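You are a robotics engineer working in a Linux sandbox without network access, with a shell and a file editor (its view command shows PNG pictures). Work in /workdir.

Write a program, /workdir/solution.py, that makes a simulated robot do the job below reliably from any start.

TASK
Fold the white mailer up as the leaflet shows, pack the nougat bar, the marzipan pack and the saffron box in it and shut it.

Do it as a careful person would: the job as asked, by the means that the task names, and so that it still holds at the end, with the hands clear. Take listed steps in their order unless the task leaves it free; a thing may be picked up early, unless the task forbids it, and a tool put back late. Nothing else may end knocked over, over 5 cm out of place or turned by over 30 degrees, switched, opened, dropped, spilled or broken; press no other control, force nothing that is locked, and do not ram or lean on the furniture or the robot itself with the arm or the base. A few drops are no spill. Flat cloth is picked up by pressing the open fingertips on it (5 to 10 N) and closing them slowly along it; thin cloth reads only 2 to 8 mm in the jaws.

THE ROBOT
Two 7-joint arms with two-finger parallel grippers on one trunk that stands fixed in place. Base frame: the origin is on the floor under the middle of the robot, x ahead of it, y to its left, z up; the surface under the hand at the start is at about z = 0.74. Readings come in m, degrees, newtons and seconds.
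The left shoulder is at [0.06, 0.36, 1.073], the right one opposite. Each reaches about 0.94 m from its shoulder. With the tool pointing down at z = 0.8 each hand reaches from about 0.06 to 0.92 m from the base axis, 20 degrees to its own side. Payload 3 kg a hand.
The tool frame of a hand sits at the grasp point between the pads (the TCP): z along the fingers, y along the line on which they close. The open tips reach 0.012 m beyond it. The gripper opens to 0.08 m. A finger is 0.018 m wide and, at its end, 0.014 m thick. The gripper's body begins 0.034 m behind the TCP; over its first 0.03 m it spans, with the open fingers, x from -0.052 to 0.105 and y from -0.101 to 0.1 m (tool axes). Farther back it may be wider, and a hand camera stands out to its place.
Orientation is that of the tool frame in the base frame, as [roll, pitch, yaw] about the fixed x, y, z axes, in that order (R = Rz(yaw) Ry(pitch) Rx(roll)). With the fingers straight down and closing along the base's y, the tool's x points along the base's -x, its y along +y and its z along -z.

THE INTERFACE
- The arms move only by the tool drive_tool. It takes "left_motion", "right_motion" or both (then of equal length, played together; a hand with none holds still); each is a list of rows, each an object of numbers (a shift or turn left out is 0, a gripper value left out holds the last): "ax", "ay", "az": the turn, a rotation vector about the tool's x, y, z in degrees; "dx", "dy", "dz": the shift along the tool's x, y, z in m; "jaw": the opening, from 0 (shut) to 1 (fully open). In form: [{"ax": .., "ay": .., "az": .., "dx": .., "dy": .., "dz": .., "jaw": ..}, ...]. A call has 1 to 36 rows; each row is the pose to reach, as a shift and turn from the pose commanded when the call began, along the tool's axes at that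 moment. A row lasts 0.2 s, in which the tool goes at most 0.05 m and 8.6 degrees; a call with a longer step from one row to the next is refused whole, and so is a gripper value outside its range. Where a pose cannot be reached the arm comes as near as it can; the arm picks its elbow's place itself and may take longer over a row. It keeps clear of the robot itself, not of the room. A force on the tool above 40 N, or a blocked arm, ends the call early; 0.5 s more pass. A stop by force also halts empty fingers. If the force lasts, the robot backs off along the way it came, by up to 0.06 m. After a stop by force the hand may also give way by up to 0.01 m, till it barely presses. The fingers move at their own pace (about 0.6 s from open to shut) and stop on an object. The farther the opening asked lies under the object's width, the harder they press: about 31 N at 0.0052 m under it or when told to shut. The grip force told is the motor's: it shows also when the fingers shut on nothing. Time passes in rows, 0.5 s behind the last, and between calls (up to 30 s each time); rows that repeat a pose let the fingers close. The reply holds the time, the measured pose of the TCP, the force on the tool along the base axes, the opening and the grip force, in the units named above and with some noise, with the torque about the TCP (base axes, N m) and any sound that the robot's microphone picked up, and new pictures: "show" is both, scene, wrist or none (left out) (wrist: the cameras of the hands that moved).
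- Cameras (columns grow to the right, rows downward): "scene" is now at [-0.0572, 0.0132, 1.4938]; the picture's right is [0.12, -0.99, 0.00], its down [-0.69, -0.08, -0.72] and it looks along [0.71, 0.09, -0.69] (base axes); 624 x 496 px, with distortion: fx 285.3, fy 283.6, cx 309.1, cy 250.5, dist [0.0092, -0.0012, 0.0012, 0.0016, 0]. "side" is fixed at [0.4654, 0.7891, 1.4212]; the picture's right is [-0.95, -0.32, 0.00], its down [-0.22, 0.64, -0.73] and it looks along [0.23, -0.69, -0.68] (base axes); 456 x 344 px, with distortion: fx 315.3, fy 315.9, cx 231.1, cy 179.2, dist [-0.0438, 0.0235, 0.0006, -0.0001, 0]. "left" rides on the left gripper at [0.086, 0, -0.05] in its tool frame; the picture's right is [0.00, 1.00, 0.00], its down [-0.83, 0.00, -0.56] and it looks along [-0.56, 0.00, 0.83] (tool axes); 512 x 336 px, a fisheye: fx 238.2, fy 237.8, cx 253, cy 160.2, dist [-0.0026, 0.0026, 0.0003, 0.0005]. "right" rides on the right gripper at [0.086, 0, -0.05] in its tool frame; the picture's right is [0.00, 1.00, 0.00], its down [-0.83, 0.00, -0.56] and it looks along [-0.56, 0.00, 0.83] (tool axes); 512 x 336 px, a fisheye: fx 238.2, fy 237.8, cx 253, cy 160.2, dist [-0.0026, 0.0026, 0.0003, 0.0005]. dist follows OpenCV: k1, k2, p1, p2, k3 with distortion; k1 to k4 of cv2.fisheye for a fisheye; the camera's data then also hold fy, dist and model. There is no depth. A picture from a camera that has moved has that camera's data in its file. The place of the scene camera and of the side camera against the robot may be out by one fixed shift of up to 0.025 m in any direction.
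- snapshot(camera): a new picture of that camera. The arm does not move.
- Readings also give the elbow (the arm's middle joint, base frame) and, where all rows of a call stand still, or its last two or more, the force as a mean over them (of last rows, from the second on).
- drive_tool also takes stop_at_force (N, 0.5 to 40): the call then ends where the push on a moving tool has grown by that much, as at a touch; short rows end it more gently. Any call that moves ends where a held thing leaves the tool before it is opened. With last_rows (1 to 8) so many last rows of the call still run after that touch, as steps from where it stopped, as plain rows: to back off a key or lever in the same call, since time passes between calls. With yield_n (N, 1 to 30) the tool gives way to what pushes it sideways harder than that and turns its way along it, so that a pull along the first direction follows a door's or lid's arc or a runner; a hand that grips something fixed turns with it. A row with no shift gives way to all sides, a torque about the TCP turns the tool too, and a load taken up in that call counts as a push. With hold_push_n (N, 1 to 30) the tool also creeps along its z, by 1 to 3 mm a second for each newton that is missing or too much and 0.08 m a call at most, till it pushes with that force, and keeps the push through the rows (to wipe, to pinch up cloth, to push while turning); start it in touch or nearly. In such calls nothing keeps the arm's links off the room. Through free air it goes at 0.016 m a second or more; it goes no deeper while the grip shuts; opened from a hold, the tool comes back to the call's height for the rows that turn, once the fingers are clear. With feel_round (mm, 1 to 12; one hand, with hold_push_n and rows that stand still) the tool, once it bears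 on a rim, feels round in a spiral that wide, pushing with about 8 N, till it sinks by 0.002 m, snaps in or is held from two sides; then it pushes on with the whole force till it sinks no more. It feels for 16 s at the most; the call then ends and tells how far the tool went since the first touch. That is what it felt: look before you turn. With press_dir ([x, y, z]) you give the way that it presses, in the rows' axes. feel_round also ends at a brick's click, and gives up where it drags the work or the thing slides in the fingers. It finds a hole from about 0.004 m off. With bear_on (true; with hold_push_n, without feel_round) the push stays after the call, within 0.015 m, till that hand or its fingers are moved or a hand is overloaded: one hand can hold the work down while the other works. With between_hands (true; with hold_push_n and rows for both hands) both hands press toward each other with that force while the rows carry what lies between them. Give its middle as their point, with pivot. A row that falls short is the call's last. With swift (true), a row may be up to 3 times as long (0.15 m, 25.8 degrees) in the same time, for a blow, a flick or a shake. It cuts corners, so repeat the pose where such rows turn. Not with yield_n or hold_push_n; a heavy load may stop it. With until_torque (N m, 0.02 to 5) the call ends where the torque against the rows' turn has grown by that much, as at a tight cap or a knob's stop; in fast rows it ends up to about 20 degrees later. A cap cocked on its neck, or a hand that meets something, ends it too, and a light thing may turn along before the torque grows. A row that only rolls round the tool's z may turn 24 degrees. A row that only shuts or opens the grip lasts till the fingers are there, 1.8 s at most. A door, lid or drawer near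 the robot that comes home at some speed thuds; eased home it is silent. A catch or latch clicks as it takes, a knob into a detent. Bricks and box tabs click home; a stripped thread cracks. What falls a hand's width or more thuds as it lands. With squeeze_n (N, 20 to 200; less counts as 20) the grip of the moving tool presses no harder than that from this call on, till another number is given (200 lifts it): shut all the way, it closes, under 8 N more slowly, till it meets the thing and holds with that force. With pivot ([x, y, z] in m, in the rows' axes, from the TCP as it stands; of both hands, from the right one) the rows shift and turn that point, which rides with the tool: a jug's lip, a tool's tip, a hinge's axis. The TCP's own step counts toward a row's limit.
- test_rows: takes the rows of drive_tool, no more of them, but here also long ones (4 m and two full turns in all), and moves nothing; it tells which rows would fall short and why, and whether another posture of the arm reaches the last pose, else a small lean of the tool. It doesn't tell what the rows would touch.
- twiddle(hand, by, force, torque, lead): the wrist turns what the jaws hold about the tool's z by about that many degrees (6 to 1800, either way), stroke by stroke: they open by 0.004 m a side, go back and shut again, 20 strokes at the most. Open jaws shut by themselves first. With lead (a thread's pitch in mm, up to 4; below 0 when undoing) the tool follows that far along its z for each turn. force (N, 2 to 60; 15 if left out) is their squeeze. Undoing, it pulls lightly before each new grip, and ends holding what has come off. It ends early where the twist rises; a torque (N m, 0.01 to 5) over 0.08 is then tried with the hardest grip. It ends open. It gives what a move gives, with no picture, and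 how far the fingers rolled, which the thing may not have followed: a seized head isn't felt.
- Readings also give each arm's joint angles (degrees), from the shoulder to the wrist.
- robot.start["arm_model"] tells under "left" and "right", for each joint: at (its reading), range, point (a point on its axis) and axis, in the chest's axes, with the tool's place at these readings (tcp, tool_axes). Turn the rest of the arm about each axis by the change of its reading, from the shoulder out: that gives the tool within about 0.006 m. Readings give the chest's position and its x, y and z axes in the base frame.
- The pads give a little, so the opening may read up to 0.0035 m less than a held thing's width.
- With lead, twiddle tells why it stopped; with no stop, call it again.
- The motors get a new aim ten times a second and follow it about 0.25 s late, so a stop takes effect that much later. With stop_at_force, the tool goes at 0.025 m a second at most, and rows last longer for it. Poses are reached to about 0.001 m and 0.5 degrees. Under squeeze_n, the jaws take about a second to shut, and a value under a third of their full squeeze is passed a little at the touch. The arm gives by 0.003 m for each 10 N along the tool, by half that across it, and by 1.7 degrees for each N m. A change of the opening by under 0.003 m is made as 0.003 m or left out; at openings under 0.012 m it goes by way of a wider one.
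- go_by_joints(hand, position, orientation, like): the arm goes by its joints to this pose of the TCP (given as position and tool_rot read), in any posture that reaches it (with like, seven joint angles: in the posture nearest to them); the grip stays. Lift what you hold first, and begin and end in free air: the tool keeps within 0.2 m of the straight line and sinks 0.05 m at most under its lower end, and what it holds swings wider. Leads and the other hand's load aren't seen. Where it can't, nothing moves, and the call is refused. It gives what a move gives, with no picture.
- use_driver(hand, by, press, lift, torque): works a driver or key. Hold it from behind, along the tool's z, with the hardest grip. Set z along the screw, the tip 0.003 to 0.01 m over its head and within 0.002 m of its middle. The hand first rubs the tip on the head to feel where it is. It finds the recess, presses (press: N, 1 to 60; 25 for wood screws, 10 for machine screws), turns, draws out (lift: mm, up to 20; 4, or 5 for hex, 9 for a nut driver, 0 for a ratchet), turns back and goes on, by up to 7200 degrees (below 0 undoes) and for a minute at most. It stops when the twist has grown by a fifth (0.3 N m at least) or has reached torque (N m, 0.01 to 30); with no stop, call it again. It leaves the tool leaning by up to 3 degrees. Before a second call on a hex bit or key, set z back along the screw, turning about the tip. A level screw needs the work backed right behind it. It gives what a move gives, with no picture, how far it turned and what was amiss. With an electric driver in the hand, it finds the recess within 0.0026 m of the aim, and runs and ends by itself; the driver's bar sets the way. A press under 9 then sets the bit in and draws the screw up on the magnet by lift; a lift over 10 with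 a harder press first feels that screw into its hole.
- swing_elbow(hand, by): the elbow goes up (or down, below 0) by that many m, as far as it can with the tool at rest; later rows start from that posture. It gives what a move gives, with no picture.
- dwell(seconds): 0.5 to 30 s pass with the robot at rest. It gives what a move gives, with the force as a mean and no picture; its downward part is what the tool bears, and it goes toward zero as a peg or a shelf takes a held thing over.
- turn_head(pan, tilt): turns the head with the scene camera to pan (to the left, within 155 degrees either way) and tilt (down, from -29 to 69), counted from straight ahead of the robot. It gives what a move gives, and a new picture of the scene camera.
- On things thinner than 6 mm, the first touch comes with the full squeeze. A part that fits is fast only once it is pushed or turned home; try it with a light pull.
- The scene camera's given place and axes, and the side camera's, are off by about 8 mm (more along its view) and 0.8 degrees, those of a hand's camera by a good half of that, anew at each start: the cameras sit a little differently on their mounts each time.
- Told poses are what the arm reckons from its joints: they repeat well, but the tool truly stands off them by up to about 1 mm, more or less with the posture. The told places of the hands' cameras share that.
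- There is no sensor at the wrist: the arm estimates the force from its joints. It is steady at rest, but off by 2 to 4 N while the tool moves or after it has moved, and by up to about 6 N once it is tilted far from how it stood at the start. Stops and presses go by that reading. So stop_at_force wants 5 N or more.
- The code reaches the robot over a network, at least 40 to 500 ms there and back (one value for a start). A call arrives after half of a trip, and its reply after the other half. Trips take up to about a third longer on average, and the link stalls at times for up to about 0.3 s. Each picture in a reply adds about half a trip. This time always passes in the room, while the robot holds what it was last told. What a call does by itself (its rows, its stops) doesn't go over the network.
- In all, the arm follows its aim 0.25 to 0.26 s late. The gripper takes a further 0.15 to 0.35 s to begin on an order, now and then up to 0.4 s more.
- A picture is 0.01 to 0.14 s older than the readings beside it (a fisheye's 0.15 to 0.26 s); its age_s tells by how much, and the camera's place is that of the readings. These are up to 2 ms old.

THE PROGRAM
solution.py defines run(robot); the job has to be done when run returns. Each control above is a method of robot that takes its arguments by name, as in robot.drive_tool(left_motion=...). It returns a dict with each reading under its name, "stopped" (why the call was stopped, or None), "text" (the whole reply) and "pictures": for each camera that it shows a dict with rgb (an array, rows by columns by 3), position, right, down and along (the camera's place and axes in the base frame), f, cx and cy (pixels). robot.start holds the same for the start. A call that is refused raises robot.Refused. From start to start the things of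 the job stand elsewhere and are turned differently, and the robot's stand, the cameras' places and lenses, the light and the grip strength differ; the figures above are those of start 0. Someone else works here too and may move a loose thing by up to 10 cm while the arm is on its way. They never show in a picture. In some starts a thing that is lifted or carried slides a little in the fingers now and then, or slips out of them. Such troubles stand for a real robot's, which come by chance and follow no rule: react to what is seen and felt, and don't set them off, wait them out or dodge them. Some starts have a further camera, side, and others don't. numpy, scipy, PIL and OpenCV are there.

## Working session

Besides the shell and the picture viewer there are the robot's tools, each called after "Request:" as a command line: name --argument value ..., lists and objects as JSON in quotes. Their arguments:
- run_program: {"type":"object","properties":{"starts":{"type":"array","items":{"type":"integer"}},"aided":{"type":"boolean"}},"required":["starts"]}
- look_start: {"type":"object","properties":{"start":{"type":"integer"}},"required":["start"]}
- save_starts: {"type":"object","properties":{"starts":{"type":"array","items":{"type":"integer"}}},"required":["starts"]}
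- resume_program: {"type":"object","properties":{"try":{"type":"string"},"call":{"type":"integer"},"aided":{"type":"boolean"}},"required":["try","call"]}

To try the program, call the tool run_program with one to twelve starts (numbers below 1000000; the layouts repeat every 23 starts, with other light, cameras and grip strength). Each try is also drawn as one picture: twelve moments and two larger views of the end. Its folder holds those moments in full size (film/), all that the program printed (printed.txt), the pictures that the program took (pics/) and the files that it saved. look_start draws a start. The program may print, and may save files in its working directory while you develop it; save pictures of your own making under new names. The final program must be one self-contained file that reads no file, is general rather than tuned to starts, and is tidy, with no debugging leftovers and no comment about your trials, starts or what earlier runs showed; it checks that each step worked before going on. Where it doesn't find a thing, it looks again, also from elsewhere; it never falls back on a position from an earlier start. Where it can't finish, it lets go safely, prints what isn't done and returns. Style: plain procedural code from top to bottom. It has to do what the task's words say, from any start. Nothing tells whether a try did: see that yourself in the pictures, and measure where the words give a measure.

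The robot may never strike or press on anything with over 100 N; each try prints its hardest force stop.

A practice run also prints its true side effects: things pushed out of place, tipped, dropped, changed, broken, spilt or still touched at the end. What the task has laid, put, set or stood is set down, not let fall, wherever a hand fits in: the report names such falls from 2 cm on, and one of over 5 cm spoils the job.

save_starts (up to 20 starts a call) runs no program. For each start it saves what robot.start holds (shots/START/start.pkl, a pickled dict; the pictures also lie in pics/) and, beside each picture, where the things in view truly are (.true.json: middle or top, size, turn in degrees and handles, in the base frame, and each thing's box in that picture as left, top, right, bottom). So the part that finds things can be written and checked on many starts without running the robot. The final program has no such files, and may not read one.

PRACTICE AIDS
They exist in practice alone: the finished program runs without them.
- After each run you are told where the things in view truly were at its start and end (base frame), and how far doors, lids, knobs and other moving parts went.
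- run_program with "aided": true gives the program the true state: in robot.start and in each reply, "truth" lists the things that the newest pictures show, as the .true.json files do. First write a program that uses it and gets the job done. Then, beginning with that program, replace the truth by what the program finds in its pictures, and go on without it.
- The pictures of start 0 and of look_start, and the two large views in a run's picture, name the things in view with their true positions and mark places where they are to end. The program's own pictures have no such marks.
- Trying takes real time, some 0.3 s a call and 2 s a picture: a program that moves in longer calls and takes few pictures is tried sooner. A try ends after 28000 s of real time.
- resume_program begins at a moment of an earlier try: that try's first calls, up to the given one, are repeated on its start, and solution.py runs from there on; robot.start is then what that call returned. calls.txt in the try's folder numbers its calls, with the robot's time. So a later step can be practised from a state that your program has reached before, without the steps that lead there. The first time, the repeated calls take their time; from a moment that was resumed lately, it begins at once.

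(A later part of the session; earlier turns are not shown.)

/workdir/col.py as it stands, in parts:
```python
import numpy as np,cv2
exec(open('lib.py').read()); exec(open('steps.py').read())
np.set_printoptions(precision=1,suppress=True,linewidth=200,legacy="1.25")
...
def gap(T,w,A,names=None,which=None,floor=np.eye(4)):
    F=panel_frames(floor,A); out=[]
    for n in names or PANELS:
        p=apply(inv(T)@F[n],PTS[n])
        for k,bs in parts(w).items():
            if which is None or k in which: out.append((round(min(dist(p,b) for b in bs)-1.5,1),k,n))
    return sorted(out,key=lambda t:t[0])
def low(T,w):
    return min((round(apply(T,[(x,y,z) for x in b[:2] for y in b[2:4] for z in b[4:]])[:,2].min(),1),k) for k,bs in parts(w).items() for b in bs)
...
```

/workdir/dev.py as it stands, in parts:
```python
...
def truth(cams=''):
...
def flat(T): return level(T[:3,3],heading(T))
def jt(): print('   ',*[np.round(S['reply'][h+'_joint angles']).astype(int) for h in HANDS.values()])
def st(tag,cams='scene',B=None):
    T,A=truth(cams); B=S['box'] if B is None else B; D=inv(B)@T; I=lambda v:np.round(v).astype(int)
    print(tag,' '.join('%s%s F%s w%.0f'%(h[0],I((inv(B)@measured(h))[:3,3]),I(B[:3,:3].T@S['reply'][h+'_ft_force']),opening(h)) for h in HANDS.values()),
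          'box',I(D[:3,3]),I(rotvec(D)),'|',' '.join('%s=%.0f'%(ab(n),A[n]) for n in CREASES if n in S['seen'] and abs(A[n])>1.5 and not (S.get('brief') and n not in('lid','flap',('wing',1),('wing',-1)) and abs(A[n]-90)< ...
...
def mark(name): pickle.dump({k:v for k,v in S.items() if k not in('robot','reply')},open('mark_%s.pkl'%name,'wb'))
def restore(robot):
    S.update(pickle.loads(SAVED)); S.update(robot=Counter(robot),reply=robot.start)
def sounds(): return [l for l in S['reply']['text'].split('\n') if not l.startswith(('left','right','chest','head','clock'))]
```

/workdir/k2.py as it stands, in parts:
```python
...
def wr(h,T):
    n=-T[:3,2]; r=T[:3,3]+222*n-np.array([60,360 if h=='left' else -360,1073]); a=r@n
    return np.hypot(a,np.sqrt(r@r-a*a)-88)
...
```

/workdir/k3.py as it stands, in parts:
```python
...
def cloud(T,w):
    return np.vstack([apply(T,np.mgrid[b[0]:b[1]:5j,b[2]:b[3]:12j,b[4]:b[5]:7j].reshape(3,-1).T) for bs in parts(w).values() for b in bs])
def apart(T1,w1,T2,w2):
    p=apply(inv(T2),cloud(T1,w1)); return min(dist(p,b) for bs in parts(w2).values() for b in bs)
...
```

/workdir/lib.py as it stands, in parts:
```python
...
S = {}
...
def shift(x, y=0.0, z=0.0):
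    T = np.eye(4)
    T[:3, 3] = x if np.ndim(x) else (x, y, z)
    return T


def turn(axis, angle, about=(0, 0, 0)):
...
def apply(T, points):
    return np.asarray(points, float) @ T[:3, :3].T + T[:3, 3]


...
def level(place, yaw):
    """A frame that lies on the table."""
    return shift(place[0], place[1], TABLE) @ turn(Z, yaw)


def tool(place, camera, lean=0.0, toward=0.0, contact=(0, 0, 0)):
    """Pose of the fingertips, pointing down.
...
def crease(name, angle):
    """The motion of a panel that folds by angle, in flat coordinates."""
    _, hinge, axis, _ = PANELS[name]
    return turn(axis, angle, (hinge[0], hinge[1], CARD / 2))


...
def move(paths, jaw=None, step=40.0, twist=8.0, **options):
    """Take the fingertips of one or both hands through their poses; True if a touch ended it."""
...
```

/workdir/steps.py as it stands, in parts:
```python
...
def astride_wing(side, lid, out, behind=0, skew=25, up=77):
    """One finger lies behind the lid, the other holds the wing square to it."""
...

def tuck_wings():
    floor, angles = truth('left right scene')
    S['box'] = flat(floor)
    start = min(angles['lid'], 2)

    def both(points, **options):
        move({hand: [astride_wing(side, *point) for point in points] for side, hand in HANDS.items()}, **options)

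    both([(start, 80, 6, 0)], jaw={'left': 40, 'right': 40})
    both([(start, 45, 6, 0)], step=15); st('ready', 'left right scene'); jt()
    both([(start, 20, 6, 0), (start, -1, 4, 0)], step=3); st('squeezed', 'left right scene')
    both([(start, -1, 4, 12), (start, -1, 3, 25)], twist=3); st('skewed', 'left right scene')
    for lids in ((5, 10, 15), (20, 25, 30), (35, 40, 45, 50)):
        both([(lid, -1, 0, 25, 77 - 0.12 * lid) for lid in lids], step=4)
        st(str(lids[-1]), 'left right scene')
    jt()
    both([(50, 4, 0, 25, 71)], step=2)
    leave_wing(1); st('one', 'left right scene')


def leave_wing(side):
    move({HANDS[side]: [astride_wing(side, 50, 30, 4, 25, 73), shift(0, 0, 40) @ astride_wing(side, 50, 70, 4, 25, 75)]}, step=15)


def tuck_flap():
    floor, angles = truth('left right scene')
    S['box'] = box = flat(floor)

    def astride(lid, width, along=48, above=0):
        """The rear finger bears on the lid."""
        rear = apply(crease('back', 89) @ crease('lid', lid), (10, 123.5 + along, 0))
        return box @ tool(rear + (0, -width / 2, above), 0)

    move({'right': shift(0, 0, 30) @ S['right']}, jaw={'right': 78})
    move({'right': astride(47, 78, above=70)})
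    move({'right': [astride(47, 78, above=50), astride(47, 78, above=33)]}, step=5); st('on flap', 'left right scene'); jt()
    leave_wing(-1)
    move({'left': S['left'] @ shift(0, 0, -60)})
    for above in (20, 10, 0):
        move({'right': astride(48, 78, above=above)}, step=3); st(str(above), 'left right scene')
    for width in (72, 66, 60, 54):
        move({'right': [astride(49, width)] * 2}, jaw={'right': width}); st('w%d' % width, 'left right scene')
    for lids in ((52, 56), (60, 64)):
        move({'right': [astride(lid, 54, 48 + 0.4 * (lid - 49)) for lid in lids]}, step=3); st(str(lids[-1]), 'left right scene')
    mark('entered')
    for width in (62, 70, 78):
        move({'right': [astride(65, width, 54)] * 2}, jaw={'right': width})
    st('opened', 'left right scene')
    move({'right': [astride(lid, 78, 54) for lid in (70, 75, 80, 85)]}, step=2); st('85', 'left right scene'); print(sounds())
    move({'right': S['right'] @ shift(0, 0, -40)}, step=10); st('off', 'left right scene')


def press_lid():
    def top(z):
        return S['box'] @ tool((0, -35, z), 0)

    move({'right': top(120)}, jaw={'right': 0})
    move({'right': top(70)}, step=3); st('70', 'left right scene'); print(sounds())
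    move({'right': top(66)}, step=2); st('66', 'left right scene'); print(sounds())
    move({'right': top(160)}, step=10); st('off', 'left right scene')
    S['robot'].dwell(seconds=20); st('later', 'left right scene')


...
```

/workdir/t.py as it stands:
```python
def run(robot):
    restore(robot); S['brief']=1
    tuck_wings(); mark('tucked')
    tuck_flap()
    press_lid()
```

Request:
resume_program --try "070_start2" --call 364 --aided true

```text
start 2: the program ran to its end; ended at 539 s after 111 calls; force stops 0; side effects: none; picture: runs/075_start2/film.png
truly, at the start (base frame, m): white mailer middle [0.589, 0.194, 0.741], turned -89.0 degrees; nougat bar middle [0.673, -0.262, 0.754], turned -85.0 degrees; white mailer inside top [0.593, 0.194, 0.743], turned -89.0 degrees; marzipan pack middle [0.588, -0.269, 0.755], turned -85.0 degrees; saffron box middle [0.503, -0.277, 0.754], turned -85.0 degrees; goods tray middle [0.588, -0.269, 0.746], turned -85.0 degrees; white mailer front wall middle [0.5, 0.192, 0.741], turned to 0.0 degrees (shut 90.0, open 0.0); white mailer right outer wall middle [0.592, 0.062, 0.741], turned to -0.0 degrees (shut 90.0, open 0.0); white mailer right front ear middle [0.503, 0.072, 0.741], turned to -0.0 degrees (shut 90.0, open 0.0); white mailer back wall middle [0.68, 0.196, 0.741], turned to -0.0 degrees (shut 90.0, open 0.0); white mailer right wall top middle [0.593, 0.026, 0.741], turned to 0.0 degrees (shut 90.0, open 0.0); white mailer right back ear middle [0.681, 0.076, 0.741], turned to 0.0 degrees (shut 90.0, open 0.0); white mailer left outer wall middle [0.587, 0.326, 0.741], turned to -0.0 degrees (shut 90.0, open 0.0); white mailer left front ear middle [0.498, 0.313, 0.741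], turned to -0.0 degrees (shut 90.0, open 0.0); white mailer right inner wall middle [0.594, -0.011, 0.741], turned to 0.0 degrees (shut 90.0, open 0.0); white mailer left back ear middle [0.676, 0.316, 0.741], turned to 0.0 degrees (shut 90.0, open 0.0)
truly, at the end (base frame, m): white mailer middle [0.582, 0.099, 0.741], turned -92.0 degrees; nougat bar middle [0.584, 0.101, 0.769], turned -91.0 degrees; marzipan pack middle [0.582, 0.129, 0.752], turned 178.0 degrees; saffron box middle [0.58, 0.073, 0.751], turned 179.0 degrees; white mailer tuck flap middle [0.513, 0.101, 0.857], turned to 41.7 degrees (shut 90.0, open 0.0); white mailer lid middle [0.59, 0.099, 0.836], turned to 59.0 degrees (shut 90.0, open 0.0); white mailer left lid wing middle [0.58, 0.187, 0.815], turned to 88.5 degrees (shut 90.0, open 0.0); white mailer front wall middle [0.526, 0.101, 0.775], turned to 90.8 degrees (shut 90.0, open 0.0); white mailer right lid wing middle [0.575, 0.012, 0.815], turned to 88.5 degrees (shut 90.0, open 0.0); white mailer left wall top middle [0.585, 0.195, 0.808], turned to 91.0 degrees (shut 90.0, open 0.0); white mailer right wall top middle [0.579, 0.004, 0.808], turned to 90.8 degrees (shut 90.0, open 0.0); white mailer right inner wall middle [0.579, 0.008, 0.775], turned to 88.6 degrees (shut 90.0, open 0.0); white mailer back wall middle [0.638, 0.098, 0.775], turned to 90.9 degrees (shut 90.0, open 0.0); white mailer left outer wall middle [0.585, 0.198, 0.775], turned to 89.6 degrees (shut 90.0, open 0.0); white mailer right outer wall middle [0.579, 0.001, 0.775], turned to 89.6 degrees (shut 90.0, open 0.0); goods tray middle [0.588, -0.269, 0.746], turned -85.0 degrees
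truly, parts that move: white mailer front wall turns from 90 (shut) to 0 (open) degrees: 0 at the start, 0 to 90.8 on the way, 90.8 at the end; white mailer right outer wall turns from 90 (shut) to 0 (open) degrees: -0 at the start, -0 to 89.6 on the way, 89.6 at the end; white mailer right front ear turns from 90 (shut) to 0 (open) degrees: -0 at the start, -0 to 89.5 on the way, 89.5 at the end; white mailer back wall turns from 90 (shut) to 0 (open) degrees: -0 at the start, -0 to 91.1 on the way, 90.9 at the end; white mailer right wall top turns from 90 (shut) to 0 (open) degrees: 0 at the start, 0 to 90.8 on the way, 90.8 at the end; white mailer right back ear turns from 90 (shut) to 0 (open) degrees: 0 at the start, 0 to 89.5 on the way, 89.5 at the end; white mailer left outer wall turns from 90 (shut) to 0 (open) degrees: -0 at the start, -0 to 89.6 on the way, 89.6 at the end; white mailer left front ear turns from 90 (shut) to 0 (open) degrees: -0 at the start, -0 to 89.5 on the way, 89.5 at the end
-2] w40 box [0 0 0] [0 0 0] | L=14 TF=51 lW=92 rW=92
30 l[-84  15 115] F[-3  0 -1] w40 r[ 85  14 114] F[ 2  1 -2] w40 box [ 0 -1  0] [0 0 0] | L=27 TF=51 lW=92 rW=92
50 l[-84   7  96] F[-2  1  2] w40 r[85  6 95] F[2 1 0] w40 box [ 0 -1  0] [0 0 0] | L=43 TF=51 lW=92 rW=92
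    [  50   35  -46  122   80   70 -174] [  46   33  -19  113   83   48 -158]
one l[-89   7  96] F[-1  1 -1] w40 r[155   6 141] F[-1  0 -2] w40 box [ 1 -2  0] [ 0  0 -1] | L=43 TF=51 lW=88 rW=88
on flap l[-90   8  95] F[-2  2  1] w40 r[ 10 -16 136] F[ 0 -1  2] w78 box [0 0 0] [0 0 0] | L=44 TF=65 lW=88 rW=88
    [  50   35  -46  122   80   70 -174] [ 75  40 -38  98  30  52 -63]
20 l[-197   10  184] F[ 0 -1 -1] w40 r[ 10 -16 122] F[ 0 -1  2] w78 box [0 0 0] [0 0 0] | L=47 TF=78 lW=88 rW=88
10 l[-197   10  184] F[ 0 -1 -1] w40 r[ 10 -16 113] F[ 1 -1  2] w78 box [0 0 0] [0 0 0] | L=50 TF=84 lW=88 rW=88
0 l[-197   10  184] F[ 0 -1 -1] w40 r[ 11 -16 102] F[ 0 -1  2] w78 box [0 2 0] [0 0 0] | L=55 TF=87 lW=88 rW=88
w72 l[-197   10  184] F[ 0 -1 -1] w40 r[ 10 -14 102] F[ 0 -1  1] w72 box [0 8 0] [0 0 0] | L=56 TF=86 lW=88 rW=88
w66 l[-197   10  184] F[ 0 -1 -1] w40 r[ 10 -11 102] F[ 0 -2  2] w66 box [ 0 14  0] [0 0 1] | L=56 TF=85 lW=88 rW=88
w60 l[-197   10  184] F[ 0 -1 -2] w40 r[ 10  -7 102] F[ 0 -1  2] w61 box [ 0 17  0] [0 0 0] | L=56 TF=90 lW=88 rW=88
w54 l[-197   10  184] F[ 0 -1 -2] w40 r[ 10  -5 102] F[ 1 -3  2] w55 box [-1 21  0] [0 0 0] | L=58 TF=91 lW=88 rW=88
56 l[-197   10  184] F[ 0  0 -1] w40 r[ 10 -10  99] F[0 0 2] w55 box [-1 21  0] [0 0 0] | L=62 TF=78 lW=89 rW=89
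64 l[-197   10  184] F[ 0  0 -1] w40 r[ 10 -17  95] F[0 2 2] w54 box [ 0 20  0] [0 0 0] | L=69 TF=59 lW=89 rW=89
opened l[-197   10  184] F[ 0 -1 -2] w40 r[ 10 -29  94] F[0 2 1] w79 box [ 0 16  0] [0 0 0] | L=68 TF=54 lW=89 rW=89
85 l[-197   10  184] F[ 0 -1 -2] w40 r[ 10 -35  76] F[2 1 4] w78 box [ 0 15  0] [0 0 0] | L=83 TF=54 lW=89 rW=89
[]
off l[-197   10  184] F[ 1 -2  0] w40 r[ 10 -35 114] F[1 0 0] w78 box [ 0 15  0] [0 0 0] | L=56 TF=54 lW=88 rW=88
70 l[-197    9  184] F[ 1 -1 -1] w40 r[  0 -35  74] F[ 3 -4 10] w0 box [ 0 12  0] [0 0 0] | L=87 TF=41 lW=89 rW=89
[]
66 l[-197    9  184] F[ 1 -1 -1] w40 r[  0 -35  73] F[ 5 -5 16] w0 box [ 0 12  0] [0 0 0] | L=87 TF=32 lW=89 rW=89
[]
off l[-197   10  184] F[-2 -1 -1] w40 r[  0 -35 159] F[ 0  1 -1] w0 box [ 0 12  0] [0 0 0] | L=59 TF=42 lW=88 rW=88
later l[-197   10  184] F[-2 -1 -1] w40 r[  0 -35 159] F[ 0  1 -1] w0 box [ 0 12  0] [0 0 0] | L=59 TF=42 lW=88 rW=88
```

```bash
cd /workdir
cat > k.py <<'E'
from k3 import *
def strad(lid,flap,u,lean,w=46,r=44,start=47):
    front = apply(crease('back', 89) @ crease('lid', start) @ crease('flap', flap), (u, 233+r, 0))
    front = apply(turn(X, lid - start, (0, 56.5, 68.5)),front)
    return tool(front,0,lean,270,(0,w/2,0))
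print(np.round(strad(47,112,0,30),2))
A2=dict(A)
for lean in(20,30):
  for l,f in((47,66),(47,90),(47,115),(55,115),(64,115)):
    A2.update(lid=l,flap=f); T=strad(l,f,0,lean); print(lean,l,f,T[:3,3],gap(T,46,A2)[:4])
for lean in(20,30):
  for u in(0,15):
    R=[(strad(l,f,u,lean),46) for l,f in((47,66),(47,115),(64,115))]
    print('lean',lean,'u',u,'astride',round(apart(astride_wing(-1,50,4,0,25,71),40,*R[0])),round(np.linalg.norm(apply(astride_wing(-1,50,4,0,25,71),(0,0,-222))-apply(R[0][0],(0,0,-222)))))
    for uu,az,ll in((-30,120,35),(-30,130,40),(-40,135,40),(-40,135,35),(-20,110,30),(-50,145,42)):
        T=tool((0,0,0),az,ll,az); c=apply(T,[(x,y,z) for x in(-9,9) for y in(-14,14) for z in(0,-18)]); k=c[c[:,1].argmin()]
        T=shift(uu-k[0],58.5-k[1],60-k[2])@T
        print('  ',uu,az,ll,T[:3,3],low(T,0),gap(T,0,A,which=('body','block','finger','cam'))[:1],[round(apart(T,0,*r)) for r in R],[round(np.linalg.norm(apply(T,(0,0,-222))-apply(r[0],(0,0,-222)))) for r in R],round(k2.wr('left',level((570,100),-90)@T)),'back',round(cloud(T,0)[:,1].max()))
E
python3 k.py
```

```text
[[  1.    0.    0.   -0. ]
 [ -0.   -0.9   0.5 -19.1]
 [  0.   -0.5  -0.9 115.8]
 [  0.    0.    0.    1. ]]
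20 47 66 [ -0.  -40.8 137.3] [(0.0, 'tip', 'flap'), (0.4, 'tip', 'lid'), (16.9, 'finger', 'lid'), (16.9, 'finger', 'flap')]
20 47 90 [ -0.  -31.1 121.8] [(-3.4, 'tip', 'lid'), (-0.0, 'tip', 'flap'), (5.8, 'finger', 'lid'), (6.3, 'finger', 'flap')]
20 47 115 [ -0.  -15.2 111.3] [(-0.7, 'tip', 'lid'), (-0.0, 'tip', 'flap'), (9.0, 'finger', 'lid'), (11.2, 'body', 'lid')]
20 55 115 [ -0.  -19.2  98. ] [(-2.6, 'tip', 'lid'), (0.0, 'tip', 'flap'), (7.7, 'body', 'lid'), (7.7, 'cam', 'lid')]
20 64 115 [ -0.  -21.4  82.5] [(-5.2, 'tip', 'lid'), (0.1, 'tip', 'flap'), (0.8, 'tip', 'front'), (4.6, 'body', 'lid')]
30 47 66 [ -0.  -42.5 141. ] [(-1.7, 'tip', 'flap'), (6.6, 'tip', 'lid'), (15.7, 'finger', 'flap'), (24.5, 'finger', 'lid')]
30 47 90 [ -0.  -32.8 125.4] [(-0.8, 'tip', 'lid'), (-0.0, 'tip', 'flap'), (7.5, 'finger', 'lid'), (7.5, 'finger', 'flap')]
30 47 115 [ -0.  -16.9 114.9] [(0.0, 'tip', 'flap'), (2.2, 'tip', 'lid'), (9.1, 'finger', 'lid'), (12.6, 'finger', 'flap')]
30 55 115 [ -0.  -20.9 101.6] [(0.0, 'tip', 'flap'), (0.8, 'tip', 'lid'), (9.4, 'finger', 'lid'), (12.4, 'body', 'lid')]
30 64 115 [ -0.  -23.1  86.1] [(-2.6, 'tip', 'lid'), (0.1, 'tip', 'flap'), (0.5, 'tip', 'front'), (8.3, 'body', 'lid')]
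lean 20 u 0 astride 57 294
   -30 120 35 [-21.6  71.9  54.8] (32.3, 'cam') [(9.1, 'finger', 'back')] [62, 28, 15] [329, 298, 297] 637 back 254
   -30 130 40 [-23.7  72.8  54.2] (22.0, 'cam') [(3.3, 'body', 'lid')] [68, 36, 22] [343, 312, 310] 631 back 255
   -40 135 40 [-35.   73.3  54.2] (22.0, 'cam') [(4.4, 'body', 'lid')] [73, 42, 27] [343, 313, 311] 619 back 246
   -40 135 35 [-35.3  73.6  54.8] (32.3, 'cam') [(1.2, 'body', ('wing', -1))] [64, 33, 20] [326, 296, 295] 608 back 236
   -20 110 30 [-9.5 70.6 55.5] (42.8, 'cam') [(9.4, 'finger', 'back')] [54, 20, 5] [311, 280, 280] 639 back 244
   -50 145 42 [-47.4  73.8  54. ] (17.9, 'cam') [(3.0, 'finger', 'back')] [81, 53, 36] [348, 318, 315] 598 back 228
lean 20 u 15 astride 67 306
   -30 120 35 [-21.6  71.9  54.8] (32.3, 'cam') [(9.1, 'finger', 'back')] [67, 33, 21] [334, 303, 302] 637 back 254
   -30 130 40 [-23.7  72.8  54.2] (22.0, 'cam') [(3.3, 'body', 'lid')] [75, 44, 29] [348, 318, 315] 631 back 255
   -40 135 40 [-35.   73.3  54.2] (22.0, 'cam') [(4.4, 'body', 'lid')] [81, 50, 35] [350, 320, 318] 619 back 246
   -40 135 35 [-35.3  73.6  54.8] (32.3, 'cam') [(1.2, 'body', ('wing', -1))] [72, 42, 29] [332, 303, 301] 608 back 236
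   -20 110 30 [-9.5 70.6 55.5] (42.8, 'cam') [(9.4, 'finger', 'back')] [57, 22, 9] [314, 283, 283] 639 back 244
   -50 145 42 [-47.4  73.8  54. ] (17.9, 'cam') [(3.0, 'finger', 'back')] [90, 62, 45] [355, 327, 324] 598 back 228
lean 30 u 0 astride 66 309
   -30 120 35 [-21.6  71.9  54.8] (32.3, 'cam') [(9.1, 'finger', 'back')] [74, 47, 36] [360, 329, 330] 637 back 254
   -30 130 40 [-23.7  72.8  54.2] (22.0, 'cam') [(3.3, 'body', 'lid')] [77, 52, 41] [371, 341, 341] 631 back 255
   -40 135 40 [-35.   73.3  54.2] (22.0, 'cam') [(4.4, 'body', 'lid')] [81, 58, 46] [371, 341, 341] 619 back 246
   -40 135 35 [-35.3  73.6  54.8] (32.3, 'cam') [(1.2, 'body', ('wing', -1))] [75, 52, 39] [354, 325, 326] 608 back 236
   -20 110 30 [-9.5 70.6 55.5] (42.8, 'cam') [(9.4, 'finger', 'back')] [67, 37, 26] [343, 312, 314] 639 back 244
   -50 145 42 [-47.4  73.8  54. ] (17.9, 'cam') [(3.0, 'finger', 'back')] [86, 67, 54] [373, 345, 344] 598 back 228
lean 30 u 15 astride 77 321
   -30 120 35 [-21.6  71.9  54.8] (32.3, 'cam') [(9.1, 'finger', 'back')] [81, 54, 42] [363, 333, 334] 637 back 254
   -30 130 40 [-23.7  72.8  54.2] (22.0, 'cam') [(3.3, 'body', 'lid')] [86, 62, 49] [376, 346, 346] 631 back 255
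   -40 135 40 [-35.   73.3  54.2] (22.0, 'cam') [(4.4, 'body', 'lid')] [91, 69, 54] [377, 348, 347] 619 back 246
   -40 135 35 [-35.3  73.6  54.8] (32.3, 'cam') [(1.2, 'body', ('wing', -1))] [85, 61, 48] [360, 331, 332] 608 back 236
   -20 110 30 [-9.5 70.6 55.5] (42.8, 'cam') [(9.4, 'finger', 'back')] [71, 42, 30] [345, 315, 317] 639 back 244
   -50 145 42 [-47.4  73.8  54. ] (17.9, 'cam') [(3.0, 'finger', 'back')] [97, 79, 63] [380, 352, 351] 598 back 228
```

```bash
cd /workdir && python3 - <<'E'
s=open('steps.py').read()
s=s.replace("for lids in ((5, 10, 15), (20, 25, 30), (35, 40, 45, 50)):","for lids in ((5, 10, 15), (20, 25, 30), (35, 40)):")
s=s.replace("both([(50, 4, 0, 25, 71)], step=2)","both([(40, 4, 0, 25, 72)], step=2)")
s=s.replace("astride_wing(side, 50, 30, 4, 25, 73), shift(0, 0, 40) @ astride_wing(side, 50, 70, 4, 25, 75)","astride_wing(side, 40, 30, 4, 25, 73), shift(0, 0, 40) @ astride_wing(side, 40, 70, 4, 25, 75)")
a=s.index("def tuck_flap"); b=s.index("def press_lid")
s=s[:a]+'''def tuck_flap():
    floor, angles = truth('left right scene')
    S['box'] = box = flat(floor)
    start = 33

    def on_flap(flap, width, lid=start):
        """The front finger bears on the flap."""
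        front = apply(crease('back', 89) @ crease('lid', start) @ crease('flap', flap), (12, 272, 0))
        return box @ turn(X, lid - start, (0, 56.5, 68.5)) @ tool(front + width / 2 * Y, 0)

    def on_lid(lid, width):
        rear = apply(crease('back', 89) @ crease('lid', lid), (12, 190, 0))
        return box @ tool(rear - width / 2 * Y, 0)

    move({'right': shift(0, 0, 30) @ S['right']}, jaw={'right': 54})
    move({'right': shift(0, 0, 40) @ on_flap(50, 54)})
    move({'right': [on_flap(flap, 54) for flap in (50, 60, 70)]}, step=5); st('on flap', 'left right scene'); jt()
    leave_wing(-1)
    move({'left': S['left'] @ shift(0, 0, -60)}); st('left off', 'left right scene')
    for flaps in ((80, 90), (100, 110), (116, 122)):
        move({'right': [on_flap(flap, 54) for flap in flaps]}, step=3); st(str(flaps[-1]), 'left right scene')
    for width in (47, 41, 37):
        move({'right': [on_flap(122, width)] * 2}, jaw={'right': width}); st('w%d' % width, 'left right scene')
    for lids in ((38, 43, 48), (53, 58), (61, 63)):
        move({'right': [on_flap(122, 37, lid) for lid in lids]}, step=4); st(str(lids[-1]), 'left right scene')
    mark('entered')
    move({'right': [on_lid(65, 60)]}, jaw={'right': 60}, twist=5); st('opened', 'left right scene')
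    move({'right': [on_lid(lid, 60) for lid in (70, 75, 80, 85)]}, step=2); st('85', 'left right scene'); print(sounds())
    move({'right': S['right'] @ shift(0, 0, -40)}, step=10); st('off', 'left right scene')


'''+s[b:]
open('steps.py','w').write(s)
E
./mk t.py 070 wings
```

```text
070_start2 call 364
```

Request:
resume_program --try "070_start2" --call 364 --aided true

```text
start 2: the program ran to its end; ended at 539 s after 112 calls; force stops 0; side effects: none; picture: runs/076_start2/film.png
truly, at the start (base frame, m): white mailer middle [0.589, 0.194, 0.741], turned -89.0 degrees; nougat bar middle [0.673, -0.262, 0.754], turned -85.0 degrees; white mailer inside top [0.593, 0.194, 0.743], turned -89.0 degrees; marzipan pack middle [0.588, -0.269, 0.755], turned -85.0 degrees; saffron box middle [0.503, -0.277, 0.754], turned -85.0 degrees; goods tray middle [0.588, -0.269, 0.746], turned -85.0 degrees; white mailer front wall middle [0.5, 0.192, 0.741], turned to 0.0 degrees (shut 90.0, open 0.0); white mailer right outer wall middle [0.592, 0.062, 0.741], turned to -0.0 degrees (shut 90.0, open 0.0); white mailer right front ear middle [0.503, 0.072, 0.741], turned to -0.0 degrees (shut 90.0, open 0.0); white mailer back wall middle [0.68, 0.196, 0.741], turned to -0.0 degrees (shut 90.0, open 0.0); white mailer right wall top middle [0.593, 0.026, 0.741], turned to 0.0 degrees (shut 90.0, open 0.0); white mailer right back ear middle [0.681, 0.076, 0.741], turned to 0.0 degrees (shut 90.0, open 0.0); white mailer left outer wall middle [0.587, 0.326, 0.741], turned to -0.0 degrees (shut 90.0, open 0.0); white mailer left front ear middle [0.498, 0.313, 0.741], turned to -0.0 degrees (shut 90.0, open 0.0); white mailer right inner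 wall middle [0.594, -0.011, 0.741], turned to 0.0 degrees (shut 90.0, open 0.0); white mailer left back ear middle [0.676, 0.316, 0.741], turned to 0.0 degrees (shut 90.0, open 0.0)
truly, at the end (base frame, m): white mailer middle [0.606, 0.099, 0.741], turned -92.0 degrees; nougat bar middle [0.611, 0.1, 0.769], turned -91.0 degrees; marzipan pack middle [0.607, 0.127, 0.752], turned 178.0 degrees; saffron box middle [0.605, 0.072, 0.751], turned 179.0 degrees; white mailer tuck flap middle [0.54, 0.101, 0.852], turned to 54.0 degrees (shut 90.0, open 0.0); white mailer lid middle [0.614, 0.099, 0.836], turned to 58.3 degrees (shut 90.0, open 0.0); white mailer front wall middle [0.55, 0.101, 0.775], turned to 91.0 degrees (shut 90.0, open 0.0); white mailer left lid wing middle [0.604, 0.187, 0.815], turned to 88.5 degrees (shut 90.0, open 0.0); white mailer right lid wing middle [0.599, 0.011, 0.815], turned to 88.5 degrees (shut 90.0, open 0.0); white mailer left wall top middle [0.609, 0.194, 0.808], turned to 91.0 degrees (shut 90.0, open 0.0); white mailer right wall top middle [0.603, 0.004, 0.808], turned to 90.8 degrees (shut 90.0, open 0.0); white mailer right inner wall middle [0.603, 0.008, 0.775], turned to 88.6 degrees (shut 90.0, open 0.0); white mailer left outer wall middle [0.609, 0.197, 0.775], turned to 89.6 degrees (shut 90.0, open 0.0); white mailer right outer wall middle [0.603, 0.0, 0.775], turned to 89.6 degrees (shut 90.0, open 0.0); white mailer back wall middle [0.662, 0.097, 0.775], turned to 91.1 degrees (shut 90.0, open 0.0); goods tray middle [0.588, -0.269, 0.746], turned -85.0 degrees
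truly, parts that move: white mailer front wall turns from 90 (shut) to 0 (open) degrees: 0 at the start, 0 to 91.1 on the way, 91 at the end; white mailer right outer wall turns from 90 (shut) to 0 (open) degrees: -0 at the start, -0 to 89.6 on the way, 89.6 at the end; white mailer right front ear turns from 90 (shut) to 0 (open) degrees: -0 at the start, -0 to 89.5 on the way, 89.5 at the end; white mailer back wall turns from 90 (shut) to 0 (open) degrees: -0 at the start, -0 to 91.1 on the way, 91.1 at the end; white mailer right wall top turns from 90 (shut) to 0 (open) degrees: 0 at the start, 0 to 90.8 on the way, 90.8 at the end; white mailer right back ear turns from 90 (shut) to 0 (open) degrees: 0 at the start, 0 to 89.5 on the way, 89.5 at the end; white mailer left outer wall turns from 90 (shut) to 0 (open) degrees: -0 at the start, -0 to 89.6 on the way, 89.6 at the end; white mailer left front ear turns from 90 (shut) to 0 (open) degrees: -0 at the start, -0 to 89.5 on the way, 89.5 at the end
TF=51 lW=92 rW=92
40 l[-84  10 105] F[-2  0 -1] w40 r[ 86   9 105] F[1 0 0] w40 box [ 0 -2  0] [ 0  0 -1] | L=34 TF=51 lW=91 rW=92
    [  49   36  -47  119   77   75 -167] [  46   34  -21  111   79   54 -152]
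one l[-89  11 104] F[ 0  2 -1] w40 r[156  10 148] F[-1 -1 -1] w40 box [ 0 -3  0] [ 0  0 -1] | L=33 TF=51 lW=87 rW=87
on flap l[-89  12 105] F[-1  1  0] w40 r[ 12 -12 154] F[ 0 -2  1] w54 box [ 0 -1  0] [0 0 0] | L=32 TF=69 lW=87 rW=87
    [  49   36  -47  119   76   75 -167] [ 73  38 -36  98  27  54 -62]
left off l[-197   19  192] F[ 1 -2 -1] w40 r[ 12 -12 155] F[-1 -1  0] w54 box [ 0 -1  0] [0 0 0] | L=32 TF=69 lW=87 rW=87
90 l[-197   19  192] F[ 0  0 -3] w40 r[ 12  -8 142] F[ 0 -2  2] w54 box [0 0 0] [0 0 1] | L=33 TF=89 lW=87 rW=87
110 l[-197   18  192] F[-1  0 -2] w40 r[ 13   1 132] F[ 1 -2  2] w54 box [ 0 12  0] [0 0 2] | L=37 TF=96 lW=88 rW=88
122 l[-197   18  192] F[-1  1 -3] w40 r[ 12   7 127] F[-1 -2  3] w54 box [ 0 21  0] [0 0 1] | L=40 TF=95 lW=88 rW=88
w47 l[-197   18  192] F[-1  1 -3] w40 r[ 12   4 127] F[ 0 -1  1] w46 box [ 0 23  0] [0 0 1] | L=42 TF=92 lW=88 rW=88
w41 l[-197   18  192] F[-1  1 -3] w40 r[ 12   1 126] F[ 0 -1  1] w42 box [ 0 24  0] [0 0 1] | L=47 TF=85 lW=88 rW=88
w37 l[-197   18  192] F[-1  1 -3] w40 r[ 12  -1 127] F[-1 -2  2] w37 box [ 0 26  0] [0 0 1] | L=48 TF=80 lW=88 rW=88
48 l[-197   19  192] F[-1  1 -3] w40 r[ 12 -15 110] F[0 0 0] w37 box [ 0 26  0] [0 0 1] | L=60 TF=72 lW=88 rW=88
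58 l[-197   19  192] F[-1  1 -3] w40 r[ 12 -20  97] F[-1 -1  1] w37 box [ 0 28  0] [0 0 1] | L=68 TF=71 lW=89 rW=89
63 l[-197   18  192] F[-1  0 -3] w40 r[ 12 -23  91] F[ 1 -1  2] w37 box [ 0 28  0] [0 0 1] | L=71 TF=70 lW=89 rW=89
opened l[-197   18  192] F[ 0 -1 -1] w40 r[ 12 -32  99] F[-1  1  1] w60 box [ 1 26  0] [0 0 0] | L=70 TF=54 lW=89 rW=89
85 l[-197   18  192] F[ 0 -1 -1] w40 r[ 12 -38  76] F[0 1 1] w60 box [ 1 26  0] [0 0 0] | L=85 TF=54 lW=89 rW=89
[]
off l[-197   18  192] F[ 0 -1 -1] w40 r[ 12 -39 116] F[0 1 0] w60 box [ 1 26  0] [0 0 0] | L=62 TF=54 lW=88 rW=88
70 l[-197   18  192] F[-2  0 -2] w40 r[  0 -36  71] F[-1 -1  1] w0 box [ 1 37  0] [0 0 0] | L=85 TF=54 lW=89 rW=89
[]
66 l[-197   18  192] F[-2  0 -2] w40 r[  0 -35  68] F[ 3 -3  7] w0 box [ 1 37  0] [0 0 0] | L=86 TF=54 lW=89 rW=89
[]
off l[-197   19  192] F[-1  0  0] w40 r[  0 -36 160] F[ 0 -1 -2] w0 box [ 1 37  0] [0 0 0] | L=58 TF=54 lW=88 rW=88
later l[-197   19  192] F[-1  0  0] w40 r[  0 -36 160] F[ 0 -1 -2] w0 box [ 1 37  0] [0 0 0] | L=58 TF=54 lW=88 rW=88
```

```bash
cd /workdir
python3 - <<'E'
s=open('steps.py').read()
s=s.replace("def tuck_wings():",'''def crush_flap(last):
    floor, angles = truth('left right scene')
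    S['box'] = box = flat(floor)

    def on_flap(flap, width):
        front = apply(crease('back', 89) @ crease('lid', -5) @ crease('flap', flap), (0, 277, 0))
        return box @ tool(front + width / 2 * Y, 0)

    def astride(width):
        rear = apply(crease('back', 89) @ crease('lid', -5), (0, 200, 0))
        return box @ tool(rear + (4 - width / 2) * Y, 0)

    back = S['right']
    move({'left': S['left'] @ shift(0, 0, -60), 'right': shift(0, 0, 60) @ S['right']}, jaw={'right': 56})
    move({'right': shift(0, 0, 40) @ on_flap(50, 56)})
    move({'right': [on_flap(flap, 56) for flap in range(50, 131, 10)]}, step=6); st('130', 'left right scene')
    for width in (44, 34, last):
        move({'right': [astride(width)] * 2}, jaw={'right': width}); st('w%d' % width, 'left right scene')
    move({'right': [astride(56)] * 2}, jaw={'right': 56})
    move({'right': shift(0, 0, 100) @ astride(56)}, step=15); st('crushed', 'left right scene')
    move({'right': [shift(0, 0, 60) @ back, back]})


def tuck_wings():''')
open('steps.py','w').write(s)
E
cat > t.py <<'E'
def run(robot):
    restore(robot); S['brief']=1
    crush_flap(24); mark('crushed')
    tuck_wings(); mark('tucked')
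    tuck_flap()
    press_lid()
E
./mk t.py 070 wings
```

```text
070_start2 call 364
```

Request:
resume_program --try "070_start2" --call 364 --aided true

```text
start 2: the program crashed; ended at 508 s after 75 calls; force stops 1, the hardest at 44 N; side effects: parcel flap is still touched; picture: runs/077_start2/film.png
truly, at the start (base frame, m): white mailer middle [0.589, 0.194, 0.741], turned -89.0 degrees; nougat bar middle [0.673, -0.262, 0.754], turned -85.0 degrees; white mailer inside top [0.593, 0.194, 0.743], turned -89.0 degrees; marzipan pack middle [0.588, -0.269, 0.755], turned -85.0 degrees; saffron box middle [0.503, -0.277, 0.754], turned -85.0 degrees; goods tray middle [0.588, -0.269, 0.746], turned -85.0 degrees; white mailer front wall middle [0.5, 0.192, 0.741], turned to 0.0 degrees (shut 90.0, open 0.0); white mailer right outer wall middle [0.592, 0.062, 0.741], turned to -0.0 degrees (shut 90.0, open 0.0); white mailer right front ear middle [0.503, 0.072, 0.741], turned to -0.0 degrees (shut 90.0, open 0.0); white mailer back wall middle [0.68, 0.196, 0.741], turned to -0.0 degrees (shut 90.0, open 0.0); white mailer right wall top middle [0.593, 0.026, 0.741], turned to 0.0 degrees (shut 90.0, open 0.0); white mailer right back ear middle [0.681, 0.076, 0.741], turned to 0.0 degrees (shut 90.0, open 0.0); white mailer left outer wall middle [0.587, 0.326, 0.741], turned to -0.0 degrees (shut 90.0, open 0.0); white mailer left front ear middle [0.498, 0.313, 0.741], turned to -0.0 degrees (shut 90.0, open 0.0); white mailer right inner wall middle [0.594, -0.011, 0.741], turned to 0.0 degrees (shut 90.0, open 0.0); white mailer left back ear middle [0.676, 0.316, 0.741], turned to 0.0 degrees (shut 90.0, open 0.0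)
truly, at the end (base frame, m): white mailer middle [0.569, 0.11, 0.742], turned -81.0 degrees; nougat bar middle [0.575, 0.113, 0.77], turned -81.0 degrees; white mailer inside top [0.573, 0.111, 0.744], turned -81.0 degrees; marzipan pack middle [0.566, 0.139, 0.753], turned -171.0 degrees; saffron box middle [0.574, 0.084, 0.752], turned -171.0 degrees; white mailer tuck flap middle [0.568, 0.11, 0.901], turned to 96.6 degrees (shut 90.0, open 0.0); white mailer lid middle [0.611, 0.116, 0.861], turned to 18.9 degrees (shut 90.0, open 0.0); white mailer left lid wing middle [0.575, 0.209, 0.854], turned to 65.7 degrees (shut 90.0, open 0.0); white mailer right lid wing middle [0.609, 0.011, 0.856], turned to 48.4 degrees (shut 90.0, open 0.0); white mailer left wall top middle [0.555, 0.204, 0.809], turned to 91.0 degrees (shut 90.0, open 0.0); white mailer front wall middle [0.513, 0.101, 0.776], turned to 89.5 degrees (shut 90.0, open 0.0); white mailer right wall top middle [0.584, 0.016, 0.809], turned to 94.9 degrees (shut 90.0, open 0.0); white mailer back wall middle [0.626, 0.119, 0.775], turned to 89.0 degrees (shut 90.0, open 0.0); white mailer left inner wall middle [0.556, 0.2, 0.776], turned to 88.4 degrees (shut 90.0, open 0.0); white mailer right inner wall middle [0.583, 0.019, 0.776], turned to 85.4 degrees (shut 90.0, open 0.0); white mailer left front ear middle [0.524, 0.199, 0.775], turned to 89.5 degrees (shut 90.0, open 0.0)
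truly, parts that move: white mailer front wall turns from 90 (shut) to 0 (open) degrees: 0 at the start, 0 to 89.5 on the way, 89.5 at the end; white mailer right outer wall turns from 90 (shut) to 0 (open) degrees: -0 at the start, -0 to 89.7 on the way, 89.6 at the end; white mailer right front ear turns from 90 (shut) to 0 (open) degrees: -0 at the start, -0 to 89.5 on the way, 89.5 at the end; white mailer back wall turns from 90 (shut) to 0 (open) degrees: -0 at the start, -0 to 90.4 on the way, 89 at the end; white mailer right wall top turns from 90 (shut) to 0 (open) degrees: 0 at the start, 0 to 95.1 on the way, 94.9 at the end; white mailer right back ear turns from 90 (shut) to 0 (open) degrees: 0 at the start, 0 to 89.5 on the way, 89.5 at the end; white mailer left outer wall turns from 90 (shut) to 0 (open) degrees: -0 at the start, -0 to 89.6 on the way, 89.6 at the end; white mailer left front ear turns from 90 (shut) to 0 (open) degrees: -0 at the start, -0 to 89.5 on the way, 89.5 at the end
 [0 0 0] | L=-3 TF=136 lW=49 rW=47
w34 l[-165  -13  209] F[-2  1 -1] w40 r[  1  53 144] F[ 0 -2  2] w33 box [1 1 0] [0 0 0] | L=-5 TF=143 lW=49 rW=47
w24 l[-165  -13  208] F[-2  1 -1] w40 r[  0  58 144] F[ 1 -2  0] w24 box [1 4 0] [0 0 0] | L=-4 TF=151 lW=49 rW=47
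crushed l[-165  -13  208] F[ 0 -1 -1] w40 r[  0  43 244] F[-1  0 -1] w56 box [1 5 0] [0 0 0] | TF=83 lW=49 rW=47
ready l[-139   47  138] F[-1 -1  0] w40 r[140  46 137] F[ 0  0 -2] w40 box [0 0 0] [0 0 0] | TF=83 lW=49 rW=47
    [  42   38  -50  113   79   84 -136] [  39   31  -21  112   81   58 -124]
squeezed l[-94  45 139] F[-5 -1 -1] w40 r[ 94  44 137] F[ 2  0 -2] w40 box [0 1 0] [0 0 1] | L=-6 TF=83 lW=92 rW=91
skewed l[-84  47 139] F[-3 -3  0] w40 r[ 85  46 137] F[ 1  1 -1] w40 box [-17   2   0] [0 0 0] | TF=83 lW=118 rW=66
15 l[-84  27 129] F[-3  0 -1] w40 r[ 85  27 127] F[ 1  0 -1] w40 box [-16   0   0] [ 0  0 -1] | L=14 TF=83 lW=116 rW=66
30 l[-84  14 115] F[-3  0  1] w40 r[ 85  14 114] F[ 0  1 -2] w40 box [-15 -10   0] [ 0  0 -2] | L=20 TF=83 lW=114 rW=68
40 l[-84  10 106] F[-2  5  2] w40 r[ 85   8 105] F[ 2  1 -1] w40 box [-14 -19   0] [ 0  0 -2] | L=20 TF=83 lW=112 rW=68
    [  49   37  -47  118   77   76 -167] [  44   34  -19  110   78   53 -150]
one l[-89  10 105] F[-1  0 -2] w40 r[156  10 148] F[ 0  0 -1] w40 box [-13 -21   0] [ 0  0 -1] | L=17 TF=83 lW=104 rW=53
on flap l[-78  32 105] F[-1 10 -5] w42 r[ 11 -11 171] F[  8 -12  30] w52 box [ 4 -2  6] [-5  0  1] | L=23 TF=94 lW=96 rW=52
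    [  49   37  -47  118   77   76 -167] [ 74  35 -35 100  23  51 -57]
left off l[-196   18  192] F[ 1  0 -2] w40 r[  8 -12 167] F[ 0 -6 25] w52 box [ 2 13  0] [ 0  0 11] | L=24 TF=94 lW=82 rW=50
Traceback (most recent call last):
  File "solution.py", line 694, in run
    tuck_flap()
    ~~~~~~~~~^^
  File "solution.py", line 648, in tuck_flap
    move({'right': [on_flap(flap, 54) for flap in flaps]}, step=3); st(str(flaps[-1]), 'left right scene')
    ~~~~^^^^^^^^^^^^^^^^^^^^^^^^^^^^^^^^^^^^^^^^^^^^^^^^^^^^^^^^^^
  File "solution.py", line 164, in move
    raise Trouble(short[0] if short else reply['stopped'])
<run_path>.Trouble: stopped in row 6 (right hand): the force on the tool passed its limit at 44 N (the readings are from after the stop); the commanded pose is now the measured one
```

```bash
cd /workdir
sed -i "s/start = min(angles\['lid'\], 2)/start = min(angles['lid'], -7)/" steps.py && ./mk t.py 070 wings
```

```text
070_start2 call 364
```

Request:
resume_program --try "070_start2" --call 364 --aided true

```text
start 2: the program crashed; ended at 535 s after 124 calls; force stops 1, the hardest at 43 N; side effects: parcel lid is still touched; parcel flap is still touched; picture: runs/078_start2/film.png
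truly, at the start (base frame, m): white mailer middle [0.589, 0.194, 0.741], turned -89.0 degrees; nougat bar middle [0.673, -0.262, 0.754], turned -85.0 degrees; white mailer inside top [0.593, 0.194, 0.743], turned -89.0 degrees; marzipan pack middle [0.588, -0.269, 0.755], turned -85.0 degrees; saffron box middle [0.503, -0.277, 0.754], turned -85.0 degrees; goods tray middle [0.588, -0.269, 0.746], turned -85.0 degrees; white mailer front wall middle [0.5, 0.192, 0.741], turned to 0.0 degrees (shut 90.0, open 0.0); white mailer right outer wall middle [0.592, 0.062, 0.741], turned to -0.0 degrees (shut 90.0, open 0.0); white mailer right front ear middle [0.503, 0.072, 0.741], turned to -0.0 degrees (shut 90.0, open 0.0); white mailer back wall middle [0.68, 0.196, 0.741], turned to -0.0 degrees (shut 90.0, open 0.0); white mailer right wall top middle [0.593, 0.026, 0.741], turned to 0.0 degrees (shut 90.0, open 0.0); white mailer right back ear middle [0.681, 0.076, 0.741], turned to 0.0 degrees (shut 90.0, open 0.0); white mailer left outer wall middle [0.587, 0.326, 0.741], turned to -0.0 degrees (shut 90.0, open 0.0); white mailer left front ear middle [0.498, 0.313, 0.741], turned to -0.0 degrees (shut 90.0, open 0.0); white mailer right inner wall middle [0.594, -0.011, 0.741], turned to 0.0 degrees (shut 90.0, open 0.0); white mailer left back ear middle [0.676, 0.316, 0.741], turned to 0.0 degrees (shut 90.0, open 0.0)
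truly, at the end (base frame, m): white mailer middle [0.549, 0.109, 0.761], turned -92.0 degrees; nougat bar middle [0.568, 0.11, 0.784], turned -93.0 degrees; white mailer inside top [0.553, 0.109, 0.761], turned -92.0 degrees; marzipan pack middle [0.557, 0.138, 0.769], turned 177.0 degrees; saffron box middle [0.555, 0.082, 0.769], turned 177.0 degrees; white mailer tuck flap middle [0.559, 0.109, 0.844], turned to 172.0 degrees (shut 90.0, open 0.0); white mailer lid middle [0.582, 0.108, 0.834], turned to 78.7 degrees (shut 90.0, open 0.0); white mailer front wall middle [0.507, 0.111, 0.811], turned to 89.3 degrees (shut 90.0, open 0.0); white mailer right lid wing middle [0.564, 0.021, 0.813], turned to 88.8 degrees (shut 90.0, open 0.0); white mailer right wall top middle [0.567, 0.013, 0.823], turned to 93.9 degrees (shut 90.0, open 0.0); white mailer back wall middle [0.615, 0.107, 0.772], turned to 87.6 degrees (shut 90.0, open 0.0); white mailer left lid wing middle [0.572, 0.196, 0.813], turned to 88.8 degrees (shut 90.0, open 0.0); white mailer right front ear middle [0.526, 0.015, 0.802], turned to 89.5 degrees (shut 90.0, open 0.0); white mailer right inner wall middle [0.556, 0.018, 0.792], turned to 85.5 degrees (shut 90.0, open 0.0); white mailer left wall top middle [0.576, 0.204, 0.823], turned to 93.9 degrees (shut 90.0, open 0.0); white mailer right outer wall middle [0.556, 0.011, 0.792], turned to 89.6 degrees (shut 90.0, open 0.0)
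truly, parts that move: white mailer front wall turns from 90 (shut) to 0 (open) degrees: 0 at the start, 0 to 89.5 on the way, 89.3 at the end; white mailer right outer wall turns from 90 (shut) to 0 (open) degrees: -0 at the start, -0 to 89.6 on the way, 89.6 at the end; white mailer right front ear turns from 90 (shut) to 0 (open) degrees: -0 at the start, -0 to 89.5 on the way, 89.5 at the end; white mailer back wall turns from 90 (shut) to 0 (open) degrees: -0 at the start, -0 to 91.1 on the way, 87.6 at the end; white mailer right wall top turns from 90 (shut) to 0 (open) degrees: 0 at the start, 0 to 94.2 on the way, 93.9 at the end; white mailer right back ear turns from 90 (shut) to 0 (open) degrees: 0 at the start, 0 to 89.5 on the way, 89.5 at the end; white mailer left outer wall turns from 90 (shut) to 0 (open) degrees: -0 at the start, -0 to 89.6 on the way, 89.6 at the end; white mailer left front ear turns from 90 (shut) to 0 (open) degrees: -0 at the start, -0 to 89.5 on the way, 89.5 at the end
ap l[-89  13 105] F[-2  0  0] w40 r[ 12 -12 154] F[0 0 0] w54 box [ 0 -1  0] [0 0 1] | L=31 TF=83 lW=87 rW=86
    [  48   37  -47  118   77   76 -167] [ 70  37 -33  98  24  53 -61]
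left off l[-196   18  192] F[-1  0 -1] w40 r[ 12 -12 154] F[2 0 0] w54 box [-4 -3  0] [0 0 2] | L=24 TF=83 lW=83 rW=83
90 l[-196   19  192] F[ 0  0 -2] w40 r[ 13  -8 142] F[-1  1  1] w54 box [-4 -3  0] [0 0 2] | L=26 TF=98 lW=84 rW=84
110 l[-196   19  192] F[ 0  0 -1] w40 r[ 13   0 131] F[-1  0  0] w54 box [-4 -3  0] [0 0 3] | L=25 TF=114 lW=84 rW=83
122 l[-196   19  192] F[ 0  0 -1] w40 r[ 12   7 127] F[ 0 -2  2] w54 box [-4 -3  0] [0 0 3] | L=24 TF=124 lW=83 rW=83
w47 l[-196   19  192] F[ 0  0 -1] w40 r[ 12   5 127] F[0 1 1] w47 box [-4 -3  0] [0 0 2] | L=23 TF=125 lW=82 rW=81
w41 l[-196   19  192] F[ 0  0 -1] w40 r[ 12   1 126] F[ 1 -1  0] w42 box [ -4 -11   0] [0 0 0] | L=22 TF=133 lW=81 rW=81
w37 l[-196   19  192] F[ 0  1 -1] w40 r[ 13  -1 126] F[1 1 2] w36 box [ -4 -15   0] [0 0 0] | L=22 TF=137 lW=81 rW=81
48 l[-196   18  192] F[ 0  0 -2] w40 r[ 12 -14 117] F[ 3 -3 14] w38 box [ -4 -22   0] [0 0 0] | L=30 TF=138 lW=86 rW=85
58 l[-196   19  192] F[-1  1 -1] w40 r[ 12 -21  98] F[-2 -2  3] w38 box [ -5 -17   0] [0 0 0] | L=52 TF=139 lW=88 rW=88
63 l[-196   19  192] F[1 1 0] w40 r[ 12 -23  92] F[ 0 -3  4] w38 box [ -4 -17   0] [0 0 0] | L=57 TF=139 lW=88 rW=88
opened l[-196   19  192] F[-1  0 -2] w40 r[ 12 -32  99] F[-2  1  3] w60 box [ -5 -15   0] [0 0 0] | L=54 TF=106 lW=88 rW=88
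85 l[-196   18  193] F[-2  0 -2] w40 r[ 12 -34  95] F[ 8 -1 35] w61 box [ -5 -15   0] [0 0 0] | L=57 TF=104 lW=88 rW=88
[]
off l[-197   19  192] F[-2  0 -1] w40 r[ 12 -39 116] F[ 1  1 -1] w60 box [ -4 -20   0] [0 0 0] | L=45 TF=94 lW=88 rW=88
Traceback (most recent call last):
  File "solution.py", line 695, in run
    press_lid()
    ~~~~~~~~~^^
  File "solution.py", line 664, in press_lid
    move({'right': top(70)}, step=3); st('70', 'left right scene'); print(sounds())
    ~~~~^^^^^^^^^^^^^^^^^^^^^^^^^^^^
  File "solution.py", line 164, in move
    raise Trouble(short[0] if short else reply['stopped'])
<run_path>.Trouble: stopped in row 17 (right hand): the force on the tool passed its limit at 43 N (the readings are from after the stop); the commanded pose is now the measured one
```

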